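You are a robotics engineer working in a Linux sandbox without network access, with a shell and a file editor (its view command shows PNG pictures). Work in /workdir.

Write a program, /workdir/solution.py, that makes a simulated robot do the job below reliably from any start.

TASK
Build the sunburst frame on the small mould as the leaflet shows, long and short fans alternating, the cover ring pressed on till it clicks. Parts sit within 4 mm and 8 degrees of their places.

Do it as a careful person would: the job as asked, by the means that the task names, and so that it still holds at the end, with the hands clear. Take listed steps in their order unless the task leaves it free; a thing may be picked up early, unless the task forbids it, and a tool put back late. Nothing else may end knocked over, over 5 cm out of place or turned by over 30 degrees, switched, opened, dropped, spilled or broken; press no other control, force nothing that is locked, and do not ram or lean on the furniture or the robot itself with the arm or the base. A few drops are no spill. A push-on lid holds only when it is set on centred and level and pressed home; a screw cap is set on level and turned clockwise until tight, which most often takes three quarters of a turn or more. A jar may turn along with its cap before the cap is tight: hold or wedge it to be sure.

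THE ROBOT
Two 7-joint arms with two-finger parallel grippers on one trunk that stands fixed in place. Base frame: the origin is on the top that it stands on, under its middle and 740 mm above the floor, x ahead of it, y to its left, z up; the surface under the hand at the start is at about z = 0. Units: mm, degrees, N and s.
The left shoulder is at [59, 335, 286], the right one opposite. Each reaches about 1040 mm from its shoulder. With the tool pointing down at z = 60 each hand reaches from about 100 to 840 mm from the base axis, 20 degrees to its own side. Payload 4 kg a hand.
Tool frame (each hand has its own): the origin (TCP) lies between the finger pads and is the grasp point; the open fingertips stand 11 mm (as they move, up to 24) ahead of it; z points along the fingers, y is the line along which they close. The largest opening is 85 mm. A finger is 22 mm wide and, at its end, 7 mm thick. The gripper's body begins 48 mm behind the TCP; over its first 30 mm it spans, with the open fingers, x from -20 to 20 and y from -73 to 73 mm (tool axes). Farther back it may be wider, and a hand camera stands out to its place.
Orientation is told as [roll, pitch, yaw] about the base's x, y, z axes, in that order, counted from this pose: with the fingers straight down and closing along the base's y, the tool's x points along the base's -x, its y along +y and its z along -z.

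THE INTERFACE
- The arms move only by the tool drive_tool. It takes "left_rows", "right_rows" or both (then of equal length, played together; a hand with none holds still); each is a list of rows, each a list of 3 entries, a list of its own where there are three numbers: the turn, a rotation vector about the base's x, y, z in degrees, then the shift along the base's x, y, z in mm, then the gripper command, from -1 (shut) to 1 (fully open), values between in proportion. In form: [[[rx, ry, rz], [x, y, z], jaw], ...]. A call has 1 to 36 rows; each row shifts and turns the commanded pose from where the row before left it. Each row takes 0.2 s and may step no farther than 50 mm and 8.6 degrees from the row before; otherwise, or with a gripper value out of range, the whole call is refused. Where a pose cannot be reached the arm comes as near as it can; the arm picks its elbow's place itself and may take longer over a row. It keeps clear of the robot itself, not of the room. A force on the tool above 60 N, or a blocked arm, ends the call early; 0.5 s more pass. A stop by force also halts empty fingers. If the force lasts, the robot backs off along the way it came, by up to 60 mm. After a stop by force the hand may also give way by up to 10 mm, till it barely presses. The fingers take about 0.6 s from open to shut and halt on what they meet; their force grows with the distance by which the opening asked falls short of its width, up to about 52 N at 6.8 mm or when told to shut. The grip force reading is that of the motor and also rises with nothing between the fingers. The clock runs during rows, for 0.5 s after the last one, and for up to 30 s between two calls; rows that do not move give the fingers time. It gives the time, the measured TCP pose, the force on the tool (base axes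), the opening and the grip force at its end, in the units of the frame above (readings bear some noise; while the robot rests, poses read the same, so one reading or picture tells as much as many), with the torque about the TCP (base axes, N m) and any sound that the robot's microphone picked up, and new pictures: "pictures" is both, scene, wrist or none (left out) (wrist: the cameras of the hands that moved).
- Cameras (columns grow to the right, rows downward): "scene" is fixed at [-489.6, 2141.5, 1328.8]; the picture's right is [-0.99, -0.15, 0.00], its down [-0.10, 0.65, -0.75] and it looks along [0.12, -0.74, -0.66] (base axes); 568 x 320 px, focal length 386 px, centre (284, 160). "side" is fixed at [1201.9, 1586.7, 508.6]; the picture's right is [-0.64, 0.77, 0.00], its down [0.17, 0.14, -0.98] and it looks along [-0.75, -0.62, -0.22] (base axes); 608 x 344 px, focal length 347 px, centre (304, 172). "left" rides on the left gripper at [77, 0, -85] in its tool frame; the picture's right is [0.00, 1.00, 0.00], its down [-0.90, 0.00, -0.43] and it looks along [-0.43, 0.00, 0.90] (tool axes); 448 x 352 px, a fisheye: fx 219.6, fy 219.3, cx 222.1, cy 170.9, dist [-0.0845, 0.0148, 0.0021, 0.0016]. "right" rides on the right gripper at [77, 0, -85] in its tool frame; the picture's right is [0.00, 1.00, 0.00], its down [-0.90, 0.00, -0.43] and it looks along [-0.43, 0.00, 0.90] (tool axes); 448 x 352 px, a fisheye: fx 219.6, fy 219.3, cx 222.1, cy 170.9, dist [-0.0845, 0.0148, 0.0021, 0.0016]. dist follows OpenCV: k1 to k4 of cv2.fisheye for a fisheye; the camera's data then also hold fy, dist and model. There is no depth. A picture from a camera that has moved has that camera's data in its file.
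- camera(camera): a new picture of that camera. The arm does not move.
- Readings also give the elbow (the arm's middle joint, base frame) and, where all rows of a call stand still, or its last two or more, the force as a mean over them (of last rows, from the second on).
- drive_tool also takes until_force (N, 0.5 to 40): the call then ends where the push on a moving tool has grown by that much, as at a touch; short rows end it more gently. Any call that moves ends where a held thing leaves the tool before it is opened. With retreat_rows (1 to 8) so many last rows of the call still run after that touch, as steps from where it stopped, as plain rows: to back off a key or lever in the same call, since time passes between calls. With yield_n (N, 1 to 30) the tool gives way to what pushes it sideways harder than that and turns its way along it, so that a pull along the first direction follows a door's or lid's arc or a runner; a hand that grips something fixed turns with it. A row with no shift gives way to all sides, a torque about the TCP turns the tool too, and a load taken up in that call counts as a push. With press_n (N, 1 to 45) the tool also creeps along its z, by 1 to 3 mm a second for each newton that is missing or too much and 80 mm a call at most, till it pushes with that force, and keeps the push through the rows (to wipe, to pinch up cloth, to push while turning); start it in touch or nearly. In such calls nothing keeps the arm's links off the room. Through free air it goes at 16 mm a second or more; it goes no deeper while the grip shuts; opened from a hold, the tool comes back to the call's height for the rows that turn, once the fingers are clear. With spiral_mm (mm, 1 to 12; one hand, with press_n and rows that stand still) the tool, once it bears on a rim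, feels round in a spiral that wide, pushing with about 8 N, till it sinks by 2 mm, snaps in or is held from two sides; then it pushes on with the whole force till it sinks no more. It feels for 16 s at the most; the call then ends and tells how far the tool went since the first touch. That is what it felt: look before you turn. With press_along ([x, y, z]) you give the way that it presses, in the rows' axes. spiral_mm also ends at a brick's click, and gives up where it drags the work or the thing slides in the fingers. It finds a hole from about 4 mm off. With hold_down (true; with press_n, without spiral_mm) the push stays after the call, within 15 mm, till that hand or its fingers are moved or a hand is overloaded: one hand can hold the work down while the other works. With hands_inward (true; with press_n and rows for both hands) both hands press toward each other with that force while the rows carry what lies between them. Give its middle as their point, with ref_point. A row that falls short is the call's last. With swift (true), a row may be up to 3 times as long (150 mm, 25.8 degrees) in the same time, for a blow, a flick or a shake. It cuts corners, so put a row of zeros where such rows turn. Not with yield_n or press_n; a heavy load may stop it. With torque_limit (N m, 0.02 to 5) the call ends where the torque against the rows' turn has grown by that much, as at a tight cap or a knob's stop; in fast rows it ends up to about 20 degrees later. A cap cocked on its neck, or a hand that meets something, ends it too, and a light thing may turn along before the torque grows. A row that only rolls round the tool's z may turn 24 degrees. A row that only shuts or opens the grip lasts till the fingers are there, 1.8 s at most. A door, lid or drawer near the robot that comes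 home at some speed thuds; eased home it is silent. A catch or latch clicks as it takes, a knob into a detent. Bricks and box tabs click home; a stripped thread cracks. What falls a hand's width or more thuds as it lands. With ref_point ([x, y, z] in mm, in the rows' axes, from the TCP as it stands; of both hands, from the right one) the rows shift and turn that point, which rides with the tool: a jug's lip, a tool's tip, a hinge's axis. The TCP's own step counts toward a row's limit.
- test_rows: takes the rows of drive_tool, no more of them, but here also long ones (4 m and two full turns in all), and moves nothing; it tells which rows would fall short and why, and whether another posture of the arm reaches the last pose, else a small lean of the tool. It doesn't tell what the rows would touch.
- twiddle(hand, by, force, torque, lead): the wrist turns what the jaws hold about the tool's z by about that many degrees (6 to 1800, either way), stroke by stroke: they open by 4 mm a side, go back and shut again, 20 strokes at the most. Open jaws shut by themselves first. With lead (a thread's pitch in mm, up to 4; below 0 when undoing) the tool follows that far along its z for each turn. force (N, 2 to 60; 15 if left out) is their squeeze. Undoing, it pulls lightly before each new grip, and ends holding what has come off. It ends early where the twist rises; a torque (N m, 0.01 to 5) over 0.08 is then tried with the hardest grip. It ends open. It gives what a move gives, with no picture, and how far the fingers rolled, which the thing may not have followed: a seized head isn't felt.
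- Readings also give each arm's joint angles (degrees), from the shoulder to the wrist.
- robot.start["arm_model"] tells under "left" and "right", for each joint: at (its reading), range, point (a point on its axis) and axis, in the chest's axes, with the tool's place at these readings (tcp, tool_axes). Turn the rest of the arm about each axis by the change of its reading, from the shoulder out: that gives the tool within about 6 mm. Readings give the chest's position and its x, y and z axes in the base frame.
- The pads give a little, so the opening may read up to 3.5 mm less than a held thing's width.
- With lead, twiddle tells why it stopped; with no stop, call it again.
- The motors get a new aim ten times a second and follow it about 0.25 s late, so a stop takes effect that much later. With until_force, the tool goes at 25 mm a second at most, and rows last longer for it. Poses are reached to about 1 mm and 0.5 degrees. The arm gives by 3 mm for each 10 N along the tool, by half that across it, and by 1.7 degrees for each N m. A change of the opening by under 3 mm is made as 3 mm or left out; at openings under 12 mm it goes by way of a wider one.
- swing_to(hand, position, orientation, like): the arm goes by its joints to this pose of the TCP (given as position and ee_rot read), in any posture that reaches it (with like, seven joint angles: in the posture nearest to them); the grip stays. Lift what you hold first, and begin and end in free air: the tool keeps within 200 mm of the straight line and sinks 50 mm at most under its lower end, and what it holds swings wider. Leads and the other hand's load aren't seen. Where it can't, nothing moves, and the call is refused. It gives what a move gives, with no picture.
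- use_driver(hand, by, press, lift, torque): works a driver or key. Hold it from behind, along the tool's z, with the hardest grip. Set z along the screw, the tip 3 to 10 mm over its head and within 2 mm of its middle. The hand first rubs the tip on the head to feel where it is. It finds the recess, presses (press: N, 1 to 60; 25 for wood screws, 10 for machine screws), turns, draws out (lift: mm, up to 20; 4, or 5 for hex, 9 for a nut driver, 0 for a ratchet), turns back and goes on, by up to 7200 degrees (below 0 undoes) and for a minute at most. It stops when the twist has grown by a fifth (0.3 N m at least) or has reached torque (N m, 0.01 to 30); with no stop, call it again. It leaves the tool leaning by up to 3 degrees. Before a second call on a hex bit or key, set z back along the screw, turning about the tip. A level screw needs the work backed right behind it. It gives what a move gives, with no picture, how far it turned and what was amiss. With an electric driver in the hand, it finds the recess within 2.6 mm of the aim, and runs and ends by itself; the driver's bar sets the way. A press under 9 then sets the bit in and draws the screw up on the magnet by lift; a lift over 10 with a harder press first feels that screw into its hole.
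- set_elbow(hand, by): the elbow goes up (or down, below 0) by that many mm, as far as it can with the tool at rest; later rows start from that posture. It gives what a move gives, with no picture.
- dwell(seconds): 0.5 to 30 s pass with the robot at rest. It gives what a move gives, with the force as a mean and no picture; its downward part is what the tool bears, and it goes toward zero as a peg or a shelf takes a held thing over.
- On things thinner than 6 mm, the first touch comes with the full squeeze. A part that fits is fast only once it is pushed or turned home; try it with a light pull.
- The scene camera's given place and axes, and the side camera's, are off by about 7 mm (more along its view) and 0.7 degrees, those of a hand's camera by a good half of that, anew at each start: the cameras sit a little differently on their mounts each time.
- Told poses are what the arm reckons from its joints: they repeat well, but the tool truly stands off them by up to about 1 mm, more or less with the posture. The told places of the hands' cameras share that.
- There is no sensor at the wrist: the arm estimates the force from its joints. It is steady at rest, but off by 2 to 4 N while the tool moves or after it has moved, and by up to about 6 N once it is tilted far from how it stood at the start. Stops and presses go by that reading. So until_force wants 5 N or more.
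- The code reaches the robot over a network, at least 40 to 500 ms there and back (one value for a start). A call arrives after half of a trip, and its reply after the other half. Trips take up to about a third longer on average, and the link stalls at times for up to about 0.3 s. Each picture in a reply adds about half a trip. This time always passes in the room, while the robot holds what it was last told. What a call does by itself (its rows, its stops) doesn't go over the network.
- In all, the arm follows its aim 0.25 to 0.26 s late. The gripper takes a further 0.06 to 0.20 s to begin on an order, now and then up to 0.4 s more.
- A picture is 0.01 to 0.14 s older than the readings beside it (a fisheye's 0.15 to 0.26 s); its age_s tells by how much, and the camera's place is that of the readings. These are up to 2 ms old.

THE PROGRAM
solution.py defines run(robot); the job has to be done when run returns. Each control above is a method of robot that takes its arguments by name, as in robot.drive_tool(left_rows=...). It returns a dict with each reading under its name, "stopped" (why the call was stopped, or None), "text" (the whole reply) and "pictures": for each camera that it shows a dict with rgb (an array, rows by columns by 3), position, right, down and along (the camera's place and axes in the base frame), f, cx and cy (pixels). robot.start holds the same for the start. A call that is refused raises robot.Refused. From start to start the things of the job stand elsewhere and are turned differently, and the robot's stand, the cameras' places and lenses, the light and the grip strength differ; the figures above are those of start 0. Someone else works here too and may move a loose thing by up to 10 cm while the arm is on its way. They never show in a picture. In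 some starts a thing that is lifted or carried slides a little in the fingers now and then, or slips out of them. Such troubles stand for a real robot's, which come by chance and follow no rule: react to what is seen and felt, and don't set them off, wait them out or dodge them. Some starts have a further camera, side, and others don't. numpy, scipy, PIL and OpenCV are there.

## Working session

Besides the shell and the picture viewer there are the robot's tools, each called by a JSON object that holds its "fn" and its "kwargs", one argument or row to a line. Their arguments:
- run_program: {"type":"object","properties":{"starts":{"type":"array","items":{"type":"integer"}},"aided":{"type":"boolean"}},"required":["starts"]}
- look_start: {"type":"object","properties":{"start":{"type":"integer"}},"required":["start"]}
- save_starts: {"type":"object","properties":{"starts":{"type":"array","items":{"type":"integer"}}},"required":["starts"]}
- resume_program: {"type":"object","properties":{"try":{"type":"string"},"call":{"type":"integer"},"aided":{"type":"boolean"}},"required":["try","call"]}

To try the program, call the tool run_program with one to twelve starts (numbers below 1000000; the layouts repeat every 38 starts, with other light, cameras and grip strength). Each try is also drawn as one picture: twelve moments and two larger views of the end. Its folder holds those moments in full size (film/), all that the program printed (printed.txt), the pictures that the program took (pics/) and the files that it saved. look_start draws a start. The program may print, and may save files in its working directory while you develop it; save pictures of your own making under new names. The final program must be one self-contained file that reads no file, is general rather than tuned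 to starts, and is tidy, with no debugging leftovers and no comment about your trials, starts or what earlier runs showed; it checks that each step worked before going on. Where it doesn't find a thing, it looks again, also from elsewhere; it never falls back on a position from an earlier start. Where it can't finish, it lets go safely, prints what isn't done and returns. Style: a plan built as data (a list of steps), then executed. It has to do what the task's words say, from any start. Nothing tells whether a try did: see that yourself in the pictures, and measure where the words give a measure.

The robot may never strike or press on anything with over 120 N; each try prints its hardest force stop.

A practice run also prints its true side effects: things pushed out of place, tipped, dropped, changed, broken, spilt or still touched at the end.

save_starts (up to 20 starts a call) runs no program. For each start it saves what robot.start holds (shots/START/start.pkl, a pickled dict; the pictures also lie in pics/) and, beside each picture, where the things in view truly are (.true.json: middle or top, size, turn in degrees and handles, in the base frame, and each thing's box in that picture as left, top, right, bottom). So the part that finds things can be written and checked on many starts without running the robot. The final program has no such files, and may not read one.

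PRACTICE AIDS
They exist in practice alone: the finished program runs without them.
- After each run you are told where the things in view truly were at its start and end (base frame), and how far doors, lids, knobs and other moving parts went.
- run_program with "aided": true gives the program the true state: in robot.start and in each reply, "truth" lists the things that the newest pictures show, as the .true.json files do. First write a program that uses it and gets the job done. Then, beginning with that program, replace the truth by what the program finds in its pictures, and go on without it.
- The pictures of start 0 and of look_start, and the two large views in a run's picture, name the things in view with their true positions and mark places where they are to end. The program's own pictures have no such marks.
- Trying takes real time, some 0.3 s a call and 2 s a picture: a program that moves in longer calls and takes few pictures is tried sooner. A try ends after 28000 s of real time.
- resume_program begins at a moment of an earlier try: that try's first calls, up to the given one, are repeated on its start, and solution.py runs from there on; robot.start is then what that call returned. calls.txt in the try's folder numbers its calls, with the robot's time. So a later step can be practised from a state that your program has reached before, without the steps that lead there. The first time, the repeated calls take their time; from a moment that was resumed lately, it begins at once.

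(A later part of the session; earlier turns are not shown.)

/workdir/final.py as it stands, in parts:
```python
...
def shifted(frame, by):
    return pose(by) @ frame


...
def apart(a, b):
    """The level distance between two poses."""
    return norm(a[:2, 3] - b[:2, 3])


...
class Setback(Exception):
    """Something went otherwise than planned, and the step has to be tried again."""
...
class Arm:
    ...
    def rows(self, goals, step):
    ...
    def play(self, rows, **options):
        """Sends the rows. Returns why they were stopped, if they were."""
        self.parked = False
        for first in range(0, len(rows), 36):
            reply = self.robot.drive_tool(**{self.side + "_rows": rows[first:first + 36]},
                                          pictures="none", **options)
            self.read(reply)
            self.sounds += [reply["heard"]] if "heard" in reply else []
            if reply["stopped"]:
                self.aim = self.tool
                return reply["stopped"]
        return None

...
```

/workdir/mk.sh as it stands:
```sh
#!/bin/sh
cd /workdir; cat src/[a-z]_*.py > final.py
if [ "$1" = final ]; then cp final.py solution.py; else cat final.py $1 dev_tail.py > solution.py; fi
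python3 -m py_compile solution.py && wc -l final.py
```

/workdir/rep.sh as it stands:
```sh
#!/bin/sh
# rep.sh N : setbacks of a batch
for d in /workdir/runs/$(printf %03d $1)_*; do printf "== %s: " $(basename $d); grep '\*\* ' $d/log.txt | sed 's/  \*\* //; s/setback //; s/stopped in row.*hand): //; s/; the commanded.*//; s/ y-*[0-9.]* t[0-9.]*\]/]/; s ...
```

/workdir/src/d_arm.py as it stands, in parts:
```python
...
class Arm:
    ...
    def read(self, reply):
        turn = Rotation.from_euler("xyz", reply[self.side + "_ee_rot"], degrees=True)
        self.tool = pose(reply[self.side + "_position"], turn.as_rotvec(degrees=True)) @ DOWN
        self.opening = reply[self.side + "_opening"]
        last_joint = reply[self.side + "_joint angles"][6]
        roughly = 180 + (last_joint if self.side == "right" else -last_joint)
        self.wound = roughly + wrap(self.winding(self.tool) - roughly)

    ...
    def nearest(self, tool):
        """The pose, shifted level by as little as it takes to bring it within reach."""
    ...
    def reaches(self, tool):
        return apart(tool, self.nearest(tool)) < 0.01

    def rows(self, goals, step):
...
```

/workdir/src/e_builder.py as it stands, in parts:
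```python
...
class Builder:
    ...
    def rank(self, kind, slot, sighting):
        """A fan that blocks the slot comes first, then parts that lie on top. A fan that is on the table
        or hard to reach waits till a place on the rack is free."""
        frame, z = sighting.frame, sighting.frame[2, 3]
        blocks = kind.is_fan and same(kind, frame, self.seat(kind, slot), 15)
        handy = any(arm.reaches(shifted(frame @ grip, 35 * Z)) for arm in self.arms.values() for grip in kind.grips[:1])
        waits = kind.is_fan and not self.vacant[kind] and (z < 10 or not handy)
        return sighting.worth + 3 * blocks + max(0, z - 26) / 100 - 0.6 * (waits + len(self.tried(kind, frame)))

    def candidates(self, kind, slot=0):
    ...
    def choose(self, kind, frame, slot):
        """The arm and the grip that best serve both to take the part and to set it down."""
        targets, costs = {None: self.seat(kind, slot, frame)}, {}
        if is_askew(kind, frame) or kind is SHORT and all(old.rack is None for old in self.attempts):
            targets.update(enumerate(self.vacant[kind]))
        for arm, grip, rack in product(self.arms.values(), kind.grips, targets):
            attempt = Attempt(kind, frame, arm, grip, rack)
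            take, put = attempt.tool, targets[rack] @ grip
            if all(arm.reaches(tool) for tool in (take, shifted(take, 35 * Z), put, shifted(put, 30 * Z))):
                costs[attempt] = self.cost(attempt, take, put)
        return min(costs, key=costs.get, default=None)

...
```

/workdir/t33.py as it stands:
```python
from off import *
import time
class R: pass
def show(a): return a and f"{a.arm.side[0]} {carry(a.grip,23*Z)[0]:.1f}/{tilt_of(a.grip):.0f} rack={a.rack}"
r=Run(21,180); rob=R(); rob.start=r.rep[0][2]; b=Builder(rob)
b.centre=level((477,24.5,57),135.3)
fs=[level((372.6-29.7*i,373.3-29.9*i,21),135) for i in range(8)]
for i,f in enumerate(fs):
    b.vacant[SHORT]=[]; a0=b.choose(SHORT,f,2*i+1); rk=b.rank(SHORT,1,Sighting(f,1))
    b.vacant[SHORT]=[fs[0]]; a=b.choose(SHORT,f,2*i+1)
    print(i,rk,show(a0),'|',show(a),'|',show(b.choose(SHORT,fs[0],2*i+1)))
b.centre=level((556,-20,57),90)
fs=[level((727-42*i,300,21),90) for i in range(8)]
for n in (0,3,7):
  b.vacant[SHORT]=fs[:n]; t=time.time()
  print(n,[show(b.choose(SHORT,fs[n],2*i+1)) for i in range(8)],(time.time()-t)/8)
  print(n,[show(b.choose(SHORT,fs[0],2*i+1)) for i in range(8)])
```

```bash
cd /workdir && python3 - <<'E'
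def edit(p,pairs):
    s=open(p).read()
    for a,b in pairs:
        assert s.count(a)==1,(s.count(a),a)
        s=s.replace(a,b)
    open(p,'w').write(s)
edit('src/d_arm.py',[('''        return apart(tool, self.nearest(tool)) < 0.01
''','''        """Whether the arm can come down on the pose from above."""
        return all(apart(goal, self.nearest(goal)) < 0.01 for goal in (tool, shifted(tool, 35 * Z)))
''')])
edit('src/e_builder.py',[
('''        handy = any(arm.reaches(shifted(frame @ grip, 35 * Z)) for arm in self.arms.values() for grip in kind.grips[:1])
        waits = kind.is_fan and not self.vacant[kind] and (z < 10 or not handy)
''','''        waits = kind.is_fan and not self.vacant[kind] and (
            z < 10 or not any(arm.reaches(frame @ kind.grips[0]) for arm in self.arms.values()))
'''),
("            if all(arm.reaches(tool) for tool in (take, shifted(take, 35 * Z), put, shifted(put, 30 * Z))):","            if arm.reaches(take) and arm.reaches(put):")])
E
./mk.sh; python3 t33.py | cut -c1-150 | head -9; grep -n 'reaches(' src/*.py; sed -n 60,80p runs/026_start256/log.txt | cut -c1-170
```

```text
1155 final.py
0 1.0 l 37.5/0 rack=None | l 37.5/0 rack=None | l 37.5/0 rack=None
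1 0.4 l 37.5/8 rack=None | l 32.0/0 rack=0 | l 37.5/0 rack=None
2 0.4 l 37.5/16 rack=None | l 32.0/8 rack=0 | l 37.5/0 rack=None
3 0.4 l 37.5/16 rack=None | l 37.5/16 rack=0 | l 37.5/0 rack=None
4 0.4 l 37.4/24 rack=None | l 32.0/16 rack=0 | l 37.5/0 rack=None
5 0.4 l 37.4/24 rack=None | l 37.4/24 rack=0 | l 37.5/0 rack=None
6 0.4 l 37.4/24 rack=None | l 37.4/24 rack=0 | l 37.5/0 rack=None
7 0.4 l 37.4/24 rack=None | l 26.5/16 rack=0 | l 37.5/0 rack=None
0 ['l 37.5/0 rack=None', 'l 37.5/0 rack=None', 'l 37.5/0 rack=None', 'l 37.5/0 rack=None', 'l 37.5/0 rack=None', 'l 37.5/0 rack=None', 'l 37.5/0 rack=
src/d_arm.py:66:    def reaches(self, tool):
src/e_builder.py:219:            z < 10 or not any(arm.reaches(frame @ kind.grips[0]) for arm in self.arms.values()))
src/e_builder.py:287:            if arm.reaches(take) and arm.reaches(put):
   detect hoop 0.98[683.9 -220.5 9.3 y0.0 t0.0]
   measure far hoop [683.8 -220.5 9.4 y-0.0 t0.0] d [-6.  -0.8 -7.6] [ 0.  0. -0.] sup 0.98
  #49 t114 r n9 [726.5, -322.5, 69.8] [0.0, 0.0, -157.6] Fz 0.3 op 40.0  
  #50 camera {'camera': 'right'}
   measure find hoop [683.8 -220.5 9.3 y-0.0 t0.0] d [ 0.   0.  -0.1] [ 0.  0. -0.] sup 0.98 0.12
comb hoop 0 [ 683.84331442 -220.46529173    9.26677334]
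  #51 t117 r n12 [685.8, -175.9, 274.9] [-0.1, 0.1, 179.7] Fz 0.7 op 85.3  
  #52 camera {'camera': 'right'}
  #53 t119 r n6 [702.5, -271.8, 274.9] [-0.2, 0.0, -179.8] Fz 0.5 op 85.3  
  #54 camera {'camera': 'right'}
  #55 t121 r n6 [633.4, -220.4, 274.5] [-0.2, 0.1, -179.8] Fz 1.2 op 85.3  
  #56 camera {'camera': 'right'}
   measure sits hoop [479.0 28.1 51.2 y135.2 t0.0] d [-0.2 -3.2 -2.8] [ 0.  0. -0.] sup 0.37 0.41 0.40
  !! not seated hoop 0
note_strays hoop [ 683.84331442 -220.46529173    9.26677334]
   detect hoop 0.98[654.8 -212.4 9.9 y0.0 t0.0]
  ** setback the hoop was not where it had been seen
  !! find Setback('the hoop was not where it had been seen')
find hoop 0
  #57 t125 r n7 [608.6, -231.7, 199.4] [-0.1, -0.1, -157.7] Fz 1.2 op 39.6  
  #58 camera {'camera': 'right'}
```

```bash
cd /workdir && grep -l 'refused drive_tool' runs/*/log.txt | wc -l; python3 - <<'E'
p='src/d_arm.py'; s=open(p).read()
a='''            reply = self.robot.drive_tool(**{self.side + "_rows": rows[first:first + 36]},
                                          pictures="none", **options)
'''
b='''            try:
                reply = self.robot.drive_tool(**{self.side + "_rows": rows[first:first + 36]},
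                                              pictures="none", **options)
            except self.robot.Refused as refusal:
                raise Setback(refusal) from refusal
'''
assert a in s
open(p,'w').write(s.replace(a,b))
E
./mk.sh; awk 'length>120{print FILENAME": "FNR}' final.py; python3 -m pyflakes final.py 2>&1 | head
```

```text
0
1158 final.py
python3.13: No module named pyflakes
```

{"fn": "run_program", "kwargs": {
  "starts": [294,332,188,189,190,191,192,193,195,196,198,199]
}}

```text
start 294: the program ran to its end; ended at 1101 s after 615 calls; force stops 0; side effects: none; picture: runs/027_start294/film.png
truly, at the start (base frame, mm): outer hoop middle [686.0, -222.0, 15.0], turned 135.0 degrees; slotted ring middle [686.0, -222.0, 18.0], turned 135.0 degrees; long ray fan middle [432.0, 313.0, 22.0], turned 135.0 degrees; long ray fan middle [403.0, 283.0, 22.0], turned 135.0 degrees; long ray fan middle [373.0, 253.0, 22.0], turned 135.0 degrees; long ray fan middle [343.0, 224.0, 22.0], turned 135.0 degrees; long ray fan middle [314.0, 194.0, 22.0], turned 135.0 degrees; long ray fan middle [284.0, 164.0, 22.0], turned 135.0 degrees; long ray fan middle [254.0, 135.0, 22.0], turned 135.0 degrees; long ray fan middle [225.0, 105.0, 22.0], turned 135.0 degrees; short ray fan middle [340.0, 405.0, 22.0], turned 135.0 degrees; short ray fan middle [311.0, 375.0, 22.0], turned 135.0 degrees; short ray fan middle [281.0, 345.0, 22.0], turned 135.0 degrees; short ray fan middle [251.0, 316.0, 22.0], turned 135.0 degrees; short ray fan middle [222.0, 286.0, 22.0], turned 135.0 degrees; short ray fan middle [192.0, 256.0, 22.0], turned 135.0 degrees
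truly, at the end (base frame, mm): outer hoop middle [479.0, 25.0, 60.0], turned 135.0 degrees; slotted ring middle [477.0, 26.0, 66.0], turned 135.0 degrees; long ray fan middle [377.0, 25.0, 68.0], turned -179.0 degrees; long ray fan middle [407.0, 97.0, 68.0], turned 134.0 degrees; long ray fan middle [405.0, -45.0, 68.0], turned -136.0 degrees; long ray fan middle [477.0, -76.0, 68.0], turned -90.0 degrees; long ray fan middle [549.0, -46.0, 68.0], turned -46.0 degrees; long ray fan middle [578.0, 25.0, 68.0], turned -2.0 degrees; long ray fan middle [548.0, 96.0, 68.0], turned 44.0 degrees; long ray fan middle [477.0, 126.0, 68.0], turned 90.0 degrees; short ray fan middle [393.0, 60.0, 68.0], turned 159.0 degrees; short ray fan middle [442.0, -58.0, 68.0], turned -113.0 degrees; short ray fan middle [394.0, -9.0, 68.0], turned -158.0 degrees; short ray fan middle [562.0, -9.0, 68.0], turned -23.0 degrees; short ray fan middle [512.0, -59.0, 68.0], turned -68.0 degrees; short ray fan middle [562.0, 61.0, 68.0], turned 21.0 degrees
The sunburst frame is built.

start 332: the program ran to its end; ended at 941 s after 515 calls; force stops 0; side effects: none; picture: runs/027_start332/film.png
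truly, at the start (base frame, mm): outer hoop middle [686.0, -222.0, 15.0], turned 135.0 degrees; slotted ring middle [686.0, -222.0, 18.0], turned 135.0 degrees; long ray fan middle [432.0, 313.0, 22.0], turned 135.0 degrees; long ray fan middle [403.0, 283.0, 22.0], turned 135.0 degrees; long ray fan middle [373.0, 253.0, 22.0], turned 135.0 degrees; long ray fan middle [343.0, 224.0, 22.0], turned 135.0 degrees; long ray fan middle [314.0, 194.0, 22.0], turned 135.0 degrees; long ray fan middle [284.0, 164.0, 22.0], turned 135.0 degrees; long ray fan middle [254.0, 135.0, 22.0], turned 135.0 degrees; long ray fan middle [225.0, 105.0, 22.0], turned 135.0 degrees; short ray fan middle [340.0, 405.0, 22.0], turned 135.0 degrees; short ray fan middle [311.0, 375.0, 22.0], turned 135.0 degrees; short ray fan middle [281.0, 345.0, 22.0], turned 135.0 degrees; short ray fan middle [251.0, 316.0, 22.0], turned 135.0 degrees; short ray fan middle [222.0, 286.0, 22.0], turned 135.0 degrees; short ray fan middle [192.0, 256.0, 22.0], turned 135.0 degrees
truly, at the end (base frame, mm): outer hoop middle [477.0, 25.0, 60.0], turned 135.0 degrees; slotted ring middle [477.0, 26.0, 66.0], turned 135.0 degrees; long ray fan middle [405.0, -46.0, 68.0], turned -134.0 degrees; long ray fan middle [405.0, 97.0, 68.0], turned 137.0 degrees; long ray fan middle [376.0, 25.0, 68.0], turned -178.0 degrees; long ray fan middle [476.0, -76.0, 68.0], turned -90.0 degrees; long ray fan middle [547.0, -46.0, 68.0], turned -46.0 degrees; long ray fan middle [547.0, 96.0, 68.0], turned 46.0 degrees; long ray fan middle [578.0, 25.0, 68.0], turned -1.0 degrees; long ray fan middle [476.0, 127.0, 68.0], turned 91.0 degrees; short ray fan middle [392.0, 60.0, 68.0], turned 159.0 degrees; short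 ray fan middle [511.0, -58.0, 68.0], turned -67.0 degrees; short ray fan middle [393.0, -9.0, 68.0], turned -156.0 degrees; short ray fan middle [441.0, -58.0, 68.0], turned -112.0 degrees; short ray fan middle [560.0, 60.0, 68.0], turned 22.0 degrees; short ray fan middle [511.0, 109.0, 68.0], turned 68.0 degrees
The sunburst frame is built.

start 188: the program ran to its end; ended at 893 s after 396 calls; force stops 0; side effects: none; picture: runs/027_start188/film.png
truly, at the start (base frame, mm): outer hoop middle [528.0, -342.0, 15.0], turned 90.0 degrees; slotted ring middle [528.0, -342.0, 18.0], turned 90.0 degrees; long ray fan middle [727.0, 215.0, 22.0], turned 90.0 degrees; long ray fan middle [685.0, 215.0, 22.0], turned 90.0 degrees; long ray fan middle [643.0, 215.0, 22.0], turned 90.0 degrees; long ray fan middle [601.0, 215.0, 22.0], turned 90.0 degrees; long ray fan middle [559.0, 215.0, 22.0], turned 90.0 degrees; long ray fan middle [517.0, 215.0, 22.0], turned 90.0 degrees; long ray fan middle [475.0, 215.0, 22.0], turned 90.0 degrees; long ray fan middle [433.0, 215.0, 22.0], turned 90.0 degrees; short ray fan middle [727.0, 346.0, 22.0], turned 90.0 degrees; short ray fan middle [685.0, 346.0, 22.0], turned 90.0 degrees; short ray fan middle [643.0, 346.0, 22.0], turned 90.0 degrees; short ray fan middle [601.0, 345.0, 22.0], turned 90.0 degrees; short ray fan middle [559.0, 345.0, 22.0], turned 90.0 degrees; short ray fan middle [517.0, 345.0, 22.0], turned 90.0 degrees
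truly, at the end (base frame, mm): outer hoop middle [557.0, -19.0, 60.0], turned 90.0 degrees; slotted ring middle [555.0, -19.0, 66.0], turned 90.0 degrees; long ray fan middle [555.0, -120.0, 68.0], turned -89.0 degrees; long ray fan middle [484.0, -91.0, 68.0], turned -134.0 degrees; long ray fan middle [455.0, -20.0, 68.0], turned -179.0 degrees; long ray fan middle [484.0, 52.0, 68.0], turned 135.0 degrees; long ray fan middle [555.0, 81.0, 68.0], turned 90.0 degrees; long ray fan middle [626.0, -91.0, 68.0], turned -46.0 degrees; long ray fan middle [655.0, -19.0, 68.0], turned 0.0 degrees; long ray fan middle [626.0, 51.0, 68.0], turned 45.0 degrees; short ray fan middle [589.0, 64.0, 68.0], turned 67.0 degrees; short ray fan middle [638.0, 15.0, 68.0], turned 22.0 degrees; short ray fan middle [638.0, -54.0, 68.0], turned -23.0 degrees; short ray fan middle [520.0, 64.0, 68.0], turned 113.0 degrees; short ray fan middle [588.0, -104.0, 68.0], turned -69.0 degrees; short ray fan middle [471.0, 15.0, 68.0], turned 158.0 degrees
The sunburst frame is built.

start 189: the program ran to its end; ended at 799 s after 422 calls; force stops 0; side effects: none; picture: runs/027_start189/film.png
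truly, at the start (base frame, mm): outer hoop middle [528.0, -342.0, 15.0], turned 90.0 degrees; slotted ring middle [528.0, -342.0, 18.0], turned 90.0 degrees; long ray fan middle [727.0, 216.0, 22.0], turned 90.0 degrees; long ray fan middle [685.0, 216.0, 22.0], turned 90.0 degrees; long ray fan middle [643.0, 216.0, 22.0], turned 90.0 degrees; long ray fan middle [601.0, 216.0, 22.0], turned 90.0 degrees; long ray fan middle [559.0, 216.0, 22.0], turned 90.0 degrees; long ray fan middle [517.0, 216.0, 22.0], turned 90.0 degrees; long ray fan middle [475.0, 216.0, 22.0], turned 90.0 degrees; long ray fan middle [433.0, 216.0, 22.0], turned 90.0 degrees; short ray fan middle [727.0, 346.0, 22.0], turned 90.0 degrees; short ray fan middle [685.0, 346.0, 22.0], turned 90.0 degrees; short ray fan middle [643.0, 346.0, 22.0], turned 90.0 degrees; short ray fan middle [601.0, 346.0, 22.0], turned 90.0 degrees; short ray fan middle [559.0, 346.0, 22.0], turned 90.0 degrees; short ray fan middle [517.0, 346.0, 22.0], turned 90.0 degrees
truly, at the end (base frame, mm): outer hoop middle [556.0, -20.0, 60.0], turned 90.0 degrees; slotted ring middle [557.0, -20.0, 66.0], turned 91.0 degrees; long ray fan middle [557.0, -120.0, 68.0], turned -90.0 degrees; long ray fan middle [485.0, -91.0, 68.0], turned -136.0 degrees; long ray fan middle [456.0, -20.0, 68.0], turned 179.0 degrees; long ray fan middle [485.0, 51.0, 68.0], turned 135.0 degrees; long ray fan middle [556.0, 81.0, 68.0], turned 91.0 degrees; long ray fan middle [628.0, -90.0, 68.0], turned -45.0 degrees; long ray fan middle [656.0, -19.0, 68.0], turned 1.0 degrees; long ray fan middle [628.0, 53.0, 68.0], turned 45.0 degrees; short ray fan middle [522.0, 64.0, 68.0], turned 112.0 degrees; short ray fan middle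 [473.0, 15.0, 68.0], turned 157.0 degrees; short ray fan middle [522.0, -104.0, 68.0], turned -113.0 degrees; short ray fan middle [472.0, -54.0, 68.0], turned -159.0 degrees; short ray fan middle [592.0, -103.0, 68.0], turned -66.0 degrees; short ray fan middle [641.0, 16.0, 68.0], turned 24.0 degrees
The sunburst frame is built.

start 190: the program ran to its end; ended at 823 s after 414 calls; force stops 0; side effects: none; picture: runs/027_start190/film.png
truly, at the start (base frame, mm): outer hoop middle [428.0, -392.0, 15.0], turned 90.0 degrees; slotted ring middle [428.0, -392.0, 18.0], turned 90.0 degrees; long ray fan middle [627.0, 165.0, 22.0], turned 90.0 degrees; long ray fan middle [585.0, 165.0, 22.0], turned 90.0 degrees; long ray fan middle [543.0, 165.0, 22.0], turned 90.0 degrees; long ray fan middle [501.0, 165.0, 22.0], turned 90.0 degrees; long ray fan middle [459.0, 165.0, 22.0], turned 90.0 degrees; long ray fan middle [417.0, 165.0, 22.0], turned 90.0 degrees; long ray fan middle [375.0, 165.0, 22.0], turned 90.0 degrees; long ray fan middle [333.0, 165.0, 22.0], turned 90.0 degrees; short ray fan middle [627.0, 296.0, 22.0], turned 90.0 degrees; short ray fan middle [585.0, 296.0, 22.0], turned 90.0 degrees; short ray fan middle [543.0, 296.0, 22.0], turned 90.0 degrees; short ray fan middle [501.0, 295.0, 22.0], turned 90.0 degrees; short ray fan middle [459.0, 295.0, 22.0], turned 90.0 degrees; short ray fan middle [417.0, 295.0, 22.0], turned 90.0 degrees
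truly, at the end (base frame, mm): outer hoop middle [455.0, -71.0, 60.0], turned 91.0 degrees; slotted ring middle [454.0, -70.0, 66.0], turned 90.0 degrees; long ray fan middle [526.0, -142.0, 68.0], turned -45.0 degrees; long ray fan middle [455.0, -171.0, 68.0], turned -89.0 degrees; long ray fan middle [455.0, 31.0, 68.0], turned 89.0 degrees; long ray fan middle [383.0, -142.0, 68.0], turned -134.0 degrees; long ray fan middle [353.0, -70.0, 68.0], turned 179.0 degrees; long ray fan middle [383.0, 1.0, 68.0], turned 135.0 degrees; long ray fan middle [555.0, -70.0, 68.0], turned 0.0 degrees; long ray fan middle [526.0, 1.0, 68.0], turned 45.0 degrees; short ray fan middle [370.0, -35.0, 68.0], turned 158.0 degrees; short ray fan middle [419.0, 14.0, 68.0], turned 113.0 degrees; short ray fan middle [371.0, -106.0, 68.0], turned -156.0 degrees; short ray fan middle [489.0, -155.0, 68.0], turned -68.0 degrees; short ray fan middle [420.0, -155.0, 68.0], turned -112.0 degrees; short ray fan middle [538.0, -105.0, 68.0], turned -23.0 degrees
The sunburst frame is built.

start 191: the program ran to its end; ended at 697 s after 407 calls; force stops 0; side effects: none; picture: runs/027_start191/film.png
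truly, at the start (base frame, mm): outer hoop middle [528.0, -342.0, 15.0], turned 90.0 degrees; slotted ring middle [528.0, -342.0, 18.0], turned 90.0 degrees; long ray fan middle [727.0, 215.0, 22.0], turned 90.0 degrees; long ray fan middle [685.0, 215.0, 22.0], turned 90.0 degrees; long ray fan middle [643.0, 215.0, 22.0], turned 90.0 degrees; long ray fan middle [601.0, 215.0, 22.0], turned 90.0 degrees; long ray fan middle [559.0, 215.0, 22.0], turned 90.0 degrees; long ray fan middle [517.0, 215.0, 22.0], turned 90.0 degrees; long ray fan middle [475.0, 215.0, 22.0], turned 90.0 degrees; long ray fan middle [433.0, 215.0, 22.0], turned 90.0 degrees; short ray fan middle [727.0, 346.0, 22.0], turned 90.0 degrees; short ray fan middle [685.0, 346.0, 22.0], turned 90.0 degrees; short ray fan middle [643.0, 346.0, 22.0], turned 90.0 degrees; short ray fan middle [601.0, 345.0, 22.0], turned 90.0 degrees; short ray fan middle [559.0, 345.0, 22.0], turned 90.0 degrees; short ray fan middle [517.0, 345.0, 22.0], turned 90.0 degrees
truly, at the end (base frame, mm): outer hoop middle [556.0, -20.0, 60.0], turned 90.0 degrees; slotted ring middle [555.0, -19.0, 66.0], turned 89.0 degrees; long ray fan middle [453.0, -20.0, 68.0], turned -178.0 degrees; long ray fan middle [484.0, 52.0, 68.0], turned 136.0 degrees; long ray fan middle [555.0, 81.0, 68.0], turned 91.0 degrees; long ray fan middle [483.0, -92.0, 68.0], turned -134.0 degrees; long ray fan middle [555.0, -122.0, 68.0], turned -89.0 degrees; long ray fan middle [626.0, -92.0, 68.0], turned -46.0 degrees; long ray fan middle [656.0, -21.0, 68.0], turned -1.0 degrees; long ray fan middle [626.0, 52.0, 68.0], turned 46.0 degrees; short ray fan middle [521.0, 64.0, 68.0], turned 114.0 degrees; short ray fan middle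 [639.0, -56.0, 68.0], turned -24.0 degrees; short ray fan middle [471.0, 15.0, 68.0], turned 159.0 degrees; short ray fan middle [638.0, 14.0, 68.0], turned 23.0 degrees; short ray fan middle [470.0, -55.0, 68.0], turned -156.0 degrees; short ray fan middle [590.0, 65.0, 68.0], turned 68.0 degrees
The sunburst frame is built.

start 192: the program ran to its end; ended at 719 s after 410 calls; force stops 0; side effects: none; picture: runs/027_start192/film.png
truly, at the start (base frame, mm): outer hoop middle [528.0, -342.0, 15.0], turned 90.0 degrees; slotted ring middle [528.0, -342.0, 18.0], turned 90.0 degrees; long ray fan middle [727.0, 215.0, 22.0], turned 90.0 degrees; long ray fan middle [685.0, 215.0, 22.0], turned 90.0 degrees; long ray fan middle [643.0, 215.0, 22.0], turned 90.0 degrees; long ray fan middle [601.0, 215.0, 22.0], turned 90.0 degrees; long ray fan middle [559.0, 215.0, 22.0], turned 90.0 degrees; long ray fan middle [517.0, 215.0, 22.0], turned 90.0 degrees; long ray fan middle [475.0, 215.0, 22.0], turned 90.0 degrees; long ray fan middle [433.0, 215.0, 22.0], turned 90.0 degrees; short ray fan middle [727.0, 346.0, 22.0], turned 90.0 degrees; short ray fan middle [685.0, 346.0, 22.0], turned 90.0 degrees; short ray fan middle [643.0, 346.0, 22.0], turned 90.0 degrees; short ray fan middle [601.0, 345.0, 22.0], turned 90.0 degrees; short ray fan middle [559.0, 345.0, 22.0], turned 90.0 degrees; short ray fan middle [517.0, 345.0, 22.0], turned 90.0 degrees
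truly, at the end (base frame, mm): outer hoop middle [556.0, -20.0, 60.0], turned 90.0 degrees; slotted ring middle [557.0, -19.0, 66.0], turned 91.0 degrees; long ray fan middle [486.0, -91.0, 68.0], turned -134.0 degrees; long ray fan middle [457.0, -20.0, 68.0], turned -179.0 degrees; long ray fan middle [486.0, 52.0, 68.0], turned 135.0 degrees; long ray fan middle [556.0, 81.0, 68.0], turned 90.0 degrees; long ray fan middle [558.0, -121.0, 68.0], turned -89.0 degrees; long ray fan middle [628.0, -91.0, 68.0], turned -46.0 degrees; long ray fan middle [657.0, -20.0, 68.0], turned -2.0 degrees; long ray fan middle [628.0, 51.0, 68.0], turned 44.0 degrees; short ray fan middle [592.0, 65.0, 68.0], turned 66.0 degrees; short ray fan middle [641.0, 16.0, 68.0], turned 21.0 degrees; short ray fan middle [642.0, -54.0, 68.0], turned -23.0 degrees; short ray fan middle [593.0, -103.0, 68.0], turned -67.0 degrees; short ray fan middle [522.0, -104.0, 68.0], turned -112.0 degrees; short ray fan middle [473.0, -54.0, 68.0], turned -157.0 degrees
The sunburst frame is built.

start 193: the program ran to its end; ended at 796 s after 427 calls; force stops 0; side effects: none; picture: runs/027_start193/film.png
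truly, at the start (base frame, mm): outer hoop middle [528.0, -292.0, 15.0], turned 90.0 degrees; slotted ring middle [528.0, -292.0, 18.0], turned 90.0 degrees; long ray fan middle [727.0, 266.0, 22.0], turned 90.0 degrees; long ray fan middle [685.0, 266.0, 22.0], turned 90.0 degrees; long ray fan middle [643.0, 266.0, 22.0], turned 90.0 degrees; long ray fan middle [601.0, 266.0, 22.0], turned 90.0 degrees; long ray fan middle [559.0, 266.0, 22.0], turned 90.0 degrees; long ray fan middle [517.0, 266.0, 22.0], turned 90.0 degrees; long ray fan middle [475.0, 266.0, 22.0], turned 90.0 degrees; long ray fan middle [433.0, 266.0, 22.0], turned 90.0 degrees; short ray fan middle [727.0, 396.0, 22.0], turned 90.0 degrees; short ray fan middle [685.0, 396.0, 22.0], turned 90.0 degrees; short ray fan middle [643.0, 396.0, 22.0], turned 90.0 degrees; short ray fan middle [601.0, 396.0, 22.0], turned 90.0 degrees; short ray fan middle [559.0, 396.0, 22.0], turned 90.0 degrees; short ray fan middle [517.0, 396.0, 22.0], turned 90.0 degrees
truly, at the end (base frame, mm): outer hoop middle [555.0, 32.0, 60.0], turned 90.0 degrees; slotted ring middle [555.0, 31.0, 66.0], turned 90.0 degrees; long ray fan middle [484.0, -40.0, 68.0], turned -134.0 degrees; long ray fan middle [453.0, 31.0, 68.0], turned 180.0 degrees; long ray fan middle [483.0, 103.0, 68.0], turned 135.0 degrees; long ray fan middle [554.0, 131.0, 68.0], turned 89.0 degrees; long ray fan middle [556.0, -69.0, 68.0], turned -89.0 degrees; long ray fan middle [626.0, -38.0, 68.0], turned -43.0 degrees; long ray fan middle [656.0, 32.0, 68.0], turned 1.0 degrees; long ray fan middle [626.0, 103.0, 68.0], turned 45.0 degrees; short ray fan middle [589.0, 116.0, 68.0], turned 68.0 degrees; short ray fan middle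 [638.0, 67.0, 68.0], turned 23.0 degrees; short ray fan middle [639.0, -3.0, 68.0], turned -21.0 degrees; short ray fan middle [590.0, -51.0, 68.0], turned -66.0 degrees; short ray fan middle [520.0, -52.0, 68.0], turned -112.0 degrees; short ray fan middle [471.0, 66.0, 68.0], turned 157.0 degrees
The sunburst frame is built.

start 195: the program ran to its end; ended at 693 s after 398 calls; force stops 0; side effects: none; picture: runs/027_start195/film.png
truly, at the start (base frame, mm): outer hoop middle [528.0, -342.0, 15.0], turned 90.0 degrees; slotted ring middle [528.0, -342.0, 18.0], turned 90.0 degrees; long ray fan middle [727.0, 215.0, 22.0], turned 90.0 degrees; long ray fan middle [685.0, 215.0, 22.0], turned 90.0 degrees; long ray fan middle [643.0, 215.0, 22.0], turned 90.0 degrees; long ray fan middle [601.0, 215.0, 22.0], turned 90.0 degrees; long ray fan middle [559.0, 215.0, 22.0], turned 90.0 degrees; long ray fan middle [517.0, 215.0, 22.0], turned 90.0 degrees; long ray fan middle [475.0, 215.0, 22.0], turned 90.0 degrees; long ray fan middle [433.0, 215.0, 22.0], turned 90.0 degrees; short ray fan middle [727.0, 346.0, 22.0], turned 90.0 degrees; short ray fan middle [685.0, 346.0, 22.0], turned 90.0 degrees; short ray fan middle [643.0, 346.0, 22.0], turned 90.0 degrees; short ray fan middle [601.0, 345.0, 22.0], turned 90.0 degrees; short ray fan middle [559.0, 345.0, 22.0], turned 90.0 degrees; short ray fan middle [517.0, 345.0, 22.0], turned 90.0 degrees
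truly, at the end (base frame, mm): outer hoop middle [556.0, -19.0, 60.0], turned 90.0 degrees; slotted ring middle [554.0, -20.0, 66.0], turned 89.0 degrees; long ray fan middle [482.0, -92.0, 68.0], turned -134.0 degrees; long ray fan middle [453.0, -20.0, 68.0], turned -179.0 degrees; long ray fan middle [483.0, 51.0, 68.0], turned 136.0 degrees; long ray fan middle [554.0, 82.0, 68.0], turned 90.0 degrees; long ray fan middle [554.0, -120.0, 68.0], turned -89.0 degrees; long ray fan middle [626.0, -92.0, 68.0], turned -44.0 degrees; long ray fan middle [655.0, -20.0, 68.0], turned 1.0 degrees; long ray fan middle [625.0, 52.0, 68.0], turned 46.0 degrees; short ray fan middle [640.0, 16.0, 68.0], turned 24.0 degrees; short ray fan middle [637.0, -55.0, 68.0], turned -22.0 degrees; short ray fan middle [588.0, -105.0, 68.0], turned -68.0 degrees; short ray fan middle [519.0, 65.0, 68.0], turned 113.0 degrees; short ray fan middle [589.0, 65.0, 68.0], turned 69.0 degrees; short ray fan middle [469.0, 15.0, 68.0], turned 159.0 degrees
The sunburst frame is built.

start 196: the program ran to its end; ended at 719 s after 397 calls; force stops 0; side effects: none; picture: runs/027_start196/film.png
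truly, at the start (base frame, mm): outer hoop middle [528.0, -342.0, 15.0], turned 90.0 degrees; slotted ring middle [528.0, -342.0, 18.0], turned 90.0 degrees; long ray fan middle [727.0, 216.0, 22.0], turned 90.0 degrees; long ray fan middle [685.0, 216.0, 22.0], turned 90.0 degrees; long ray fan middle [643.0, 216.0, 22.0], turned 90.0 degrees; long ray fan middle [601.0, 216.0, 22.0], turned 90.0 degrees; long ray fan middle [559.0, 216.0, 22.0], turned 90.0 degrees; long ray fan middle [517.0, 216.0, 22.0], turned 90.0 degrees; long ray fan middle [475.0, 216.0, 22.0], turned 90.0 degrees; long ray fan middle [433.0, 216.0, 22.0], turned 90.0 degrees; short ray fan middle [727.0, 346.0, 22.0], turned 90.0 degrees; short ray fan middle [685.0, 346.0, 22.0], turned 90.0 degrees; short ray fan middle [643.0, 346.0, 22.0], turned 90.0 degrees; short ray fan middle [601.0, 346.0, 22.0], turned 90.0 degrees; short ray fan middle [559.0, 346.0, 22.0], turned 90.0 degrees; short ray fan middle [517.0, 346.0, 22.0], turned 90.0 degrees
truly, at the end (base frame, mm): outer hoop middle [555.0, -20.0, 60.0], turned 90.0 degrees; slotted ring middle [555.0, -19.0, 66.0], turned 89.0 degrees; long ray fan middle [483.0, -91.0, 68.0], turned -134.0 degrees; long ray fan middle [453.0, -19.0, 68.0], turned -178.0 degrees; long ray fan middle [483.0, 52.0, 68.0], turned 137.0 degrees; long ray fan middle [555.0, 81.0, 68.0], turned 91.0 degrees; long ray fan middle [555.0, -122.0, 68.0], turned -90.0 degrees; long ray fan middle [626.0, -91.0, 68.0], turned -46.0 degrees; long ray fan middle [656.0, -20.0, 68.0], turned -1.0 degrees; long ray fan middle [626.0, 52.0, 68.0], turned 44.0 degrees; short ray fan middle [521.0, 64.0, 68.0], turned 114.0 degrees; short ray fan middle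 [590.0, 64.0, 68.0], turned 67.0 degrees; short ray fan middle [470.0, 16.0, 68.0], turned 159.0 degrees; short ray fan middle [638.0, 15.0, 68.0], turned 22.0 degrees; short ray fan middle [470.0, -54.0, 68.0], turned -156.0 degrees; short ray fan middle [639.0, -55.0, 68.0], turned -24.0 degrees
The sunburst frame is built.

start 198: the program ran to its end; ended at 761 s after 397 calls; force stops 0; side effects: none; picture: runs/027_start198/film.png
truly, at the start (base frame, mm): outer hoop middle [528.0, -342.0, 15.0], turned 90.0 degrees; slotted ring middle [528.0, -342.0, 18.0], turned 90.0 degrees; long ray fan middle [727.0, 215.0, 22.0], turned 90.0 degrees; long ray fan middle [685.0, 215.0, 22.0], turned 90.0 degrees; long ray fan middle [643.0, 215.0, 22.0], turned 90.0 degrees; long ray fan middle [601.0, 215.0, 22.0], turned 90.0 degrees; long ray fan middle [559.0, 215.0, 22.0], turned 90.0 degrees; long ray fan middle [517.0, 215.0, 22.0], turned 90.0 degrees; long ray fan middle [475.0, 215.0, 22.0], turned 90.0 degrees; long ray fan middle [433.0, 215.0, 22.0], turned 90.0 degrees; short ray fan middle [727.0, 346.0, 22.0], turned 90.0 degrees; short ray fan middle [685.0, 346.0, 22.0], turned 90.0 degrees; short ray fan middle [643.0, 346.0, 22.0], turned 90.0 degrees; short ray fan middle [601.0, 345.0, 22.0], turned 90.0 degrees; short ray fan middle [559.0, 345.0, 22.0], turned 90.0 degrees; short ray fan middle [517.0, 345.0, 22.0], turned 90.0 degrees
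truly, at the end (base frame, mm): outer hoop middle [557.0, -20.0, 60.0], turned 90.0 degrees; slotted ring middle [556.0, -20.0, 66.0], turned 90.0 degrees; long ray fan middle [485.0, -91.0, 68.0], turned -135.0 degrees; long ray fan middle [456.0, -19.0, 68.0], turned 179.0 degrees; long ray fan middle [485.0, 51.0, 68.0], turned 135.0 degrees; long ray fan middle [557.0, 81.0, 68.0], turned 90.0 degrees; long ray fan middle [556.0, -119.0, 68.0], turned -90.0 degrees; long ray fan middle [628.0, -90.0, 68.0], turned -44.0 degrees; long ray fan middle [657.0, -19.0, 68.0], turned 1.0 degrees; long ray fan middle [628.0, 51.0, 68.0], turned 45.0 degrees; short ray fan middle [591.0, 64.0, 68.0], turned 68.0 degrees; short ray fan middle [474.0, 15.0, 68.0], turned 157.0 degrees; short ray fan middle [522.0, 64.0, 68.0], turned 113.0 degrees; short ray fan middle [473.0, -54.0, 68.0], turned -157.0 degrees; short ray fan middle [591.0, -104.0, 68.0], turned -67.0 degrees; short ray fan middle [522.0, -103.0, 68.0], turned -113.0 degrees
The sunburst frame is built.

start 199: the program ran to its end; ended at 802 s after 398 calls; force stops 1, the hardest at 60 N; side effects: none; picture: runs/027_start199/film.png
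truly, at the start (base frame, mm): outer hoop middle [528.0, -342.0, 15.0], turned 90.0 degrees; slotted ring middle [528.0, -342.0, 18.0], turned 90.0 degrees; long ray fan middle [727.0, 215.0, 22.0], turned 90.0 degrees; long ray fan middle [685.0, 215.0, 22.0], turned 90.0 degrees; long ray fan middle [643.0, 215.0, 22.0], turned 90.0 degrees; long ray fan middle [601.0, 215.0, 22.0], turned 90.0 degrees; long ray fan middle [559.0, 215.0, 22.0], turned 90.0 degrees; long ray fan middle [517.0, 215.0, 22.0], turned 90.0 degrees; long ray fan middle [475.0, 215.0, 22.0], turned 90.0 degrees; long ray fan middle [433.0, 215.0, 22.0], turned 90.0 degrees; short ray fan middle [727.0, 346.0, 22.0], turned 90.0 degrees; short ray fan middle [685.0, 346.0, 22.0], turned 90.0 degrees; short ray fan middle [643.0, 346.0, 22.0], turned 90.0 degrees; short ray fan middle [601.0, 345.0, 22.0], turned 90.0 degrees; short ray fan middle [559.0, 345.0, 22.0], turned 90.0 degrees; short ray fan middle [517.0, 345.0, 22.0], turned 90.0 degrees
truly, at the end (base frame, mm): outer hoop middle [557.0, -18.0, 60.0], turned 90.0 degrees; slotted ring middle [554.0, -21.0, 66.0], turned 90.0 degrees; long ray fan middle [483.0, -93.0, 68.0], turned -135.0 degrees; long ray fan middle [455.0, -20.0, 68.0], turned 179.0 degrees; long ray fan middle [484.0, 51.0, 68.0], turned 133.0 degrees; long ray fan middle [555.0, 81.0, 68.0], turned 89.0 degrees; long ray fan middle [556.0, -122.0, 68.0], turned -88.0 degrees; long ray fan middle [626.0, -90.0, 68.0], turned -44.0 degrees; long ray fan middle [656.0, -19.0, 68.0], turned 1.0 degrees; long ray fan middle [626.0, 52.0, 68.0], turned 46.0 degrees; short ray fan middle [520.0, 64.0, 68.0], turned 111.0 degrees; short ray fan middle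 [590.0, 66.0, 68.0], turned 68.0 degrees; short ray fan middle [471.0, 15.0, 68.0], turned 156.0 degrees; short ray fan middle [639.0, 16.0, 68.0], turned 24.0 degrees; short ray fan middle [471.0, -54.0, 68.0], turned -159.0 degrees; short ray fan middle [591.0, -105.0, 68.0], turned -66.0 degrees
The sunburst frame is built.
```

```bash
cd /workdir && ls && cat mk.sh && wc -l src/*.py && ./rep.sh 27 2>&1 | head -80; grep -n 'passed its limit' runs/027_start199/log.txt
```

```text
__pycache__
ba.py
dev_tail.py
dims.py
ev1.py
ev2.py
exp1.py
final.py
geo.py
held.pkl
held17.pkl
kr0.pkl
lib0.py
mk.sh
mont.py
off.py
pics
refit.py
rep.sh
runs
shots
solution.py
src
src_old1
src_old2
src_old3
src_old4
src_old5
start0
steps.pkl
t1.py
t10.py
t11.py
t12.py
t13.py
t14.py
t15.py
t16.py
t17.py
t18.py
t19.py
t2.py
t20.py
t21.py
t22.py
t23.py
t24.py
t25.py
t26.py
t27.py
t28.py
t29.py
t3.py
t30.py
t31.py
t32.py
t33.py
t34.py
t35.py
t36.py
t4.py
t5.py
t6.py
t7.py
t8.py
t9.py
t_spot.py
tints.py
tints2.py
tr.py
up.py
v
x_cover.py
x_drop.py
x_probe.py
x_push.py
x_smoke.py
#!/bin/sh
cd /workdir; cat src/[a-z]_*.py > final.py
if [ "$1" = final ]; then cp final.py solution.py; else cat final.py $1 dev_tail.py > solution.py; fi
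python3 -m py_compile solution.py && wc -l final.py
   83 src/a_geometry.py
   84 src/b_outlines.py
  213 src/c_vision.py
  158 src/d_arm.py
  620 src/e_builder.py
 1158 total
== 027_start188: 
== 027_start189: hoop was not where it had been seen;fingers did not get around hoop;

== 027_start190: 
== 027_start191: slotted ring was not where it had been seen;

== 027_start192: 
== 027_start193: hoop was not where it had been seen;fingers did not get around hoop;

== 027_start195: 
== 027_start196: 
== 027_start198: 
== 027_start199: 
== 027_start294: long has slid in fingers;fans have shifted;short was not where it had been seen;

== 027_start332: held thing left tool;fingers did not get around hoop;

75:  #58 t145 r n22 until_force=6 [598.1, -119.1, 81.6] [0.0, 0.3, -157.9] Fz 5.3 op 12.2 stopped in row 22 (right hand): the force on the tool passed its limit at 60 N (the readings ar {'stops so far': '1, the hardest at 60 N'}
```

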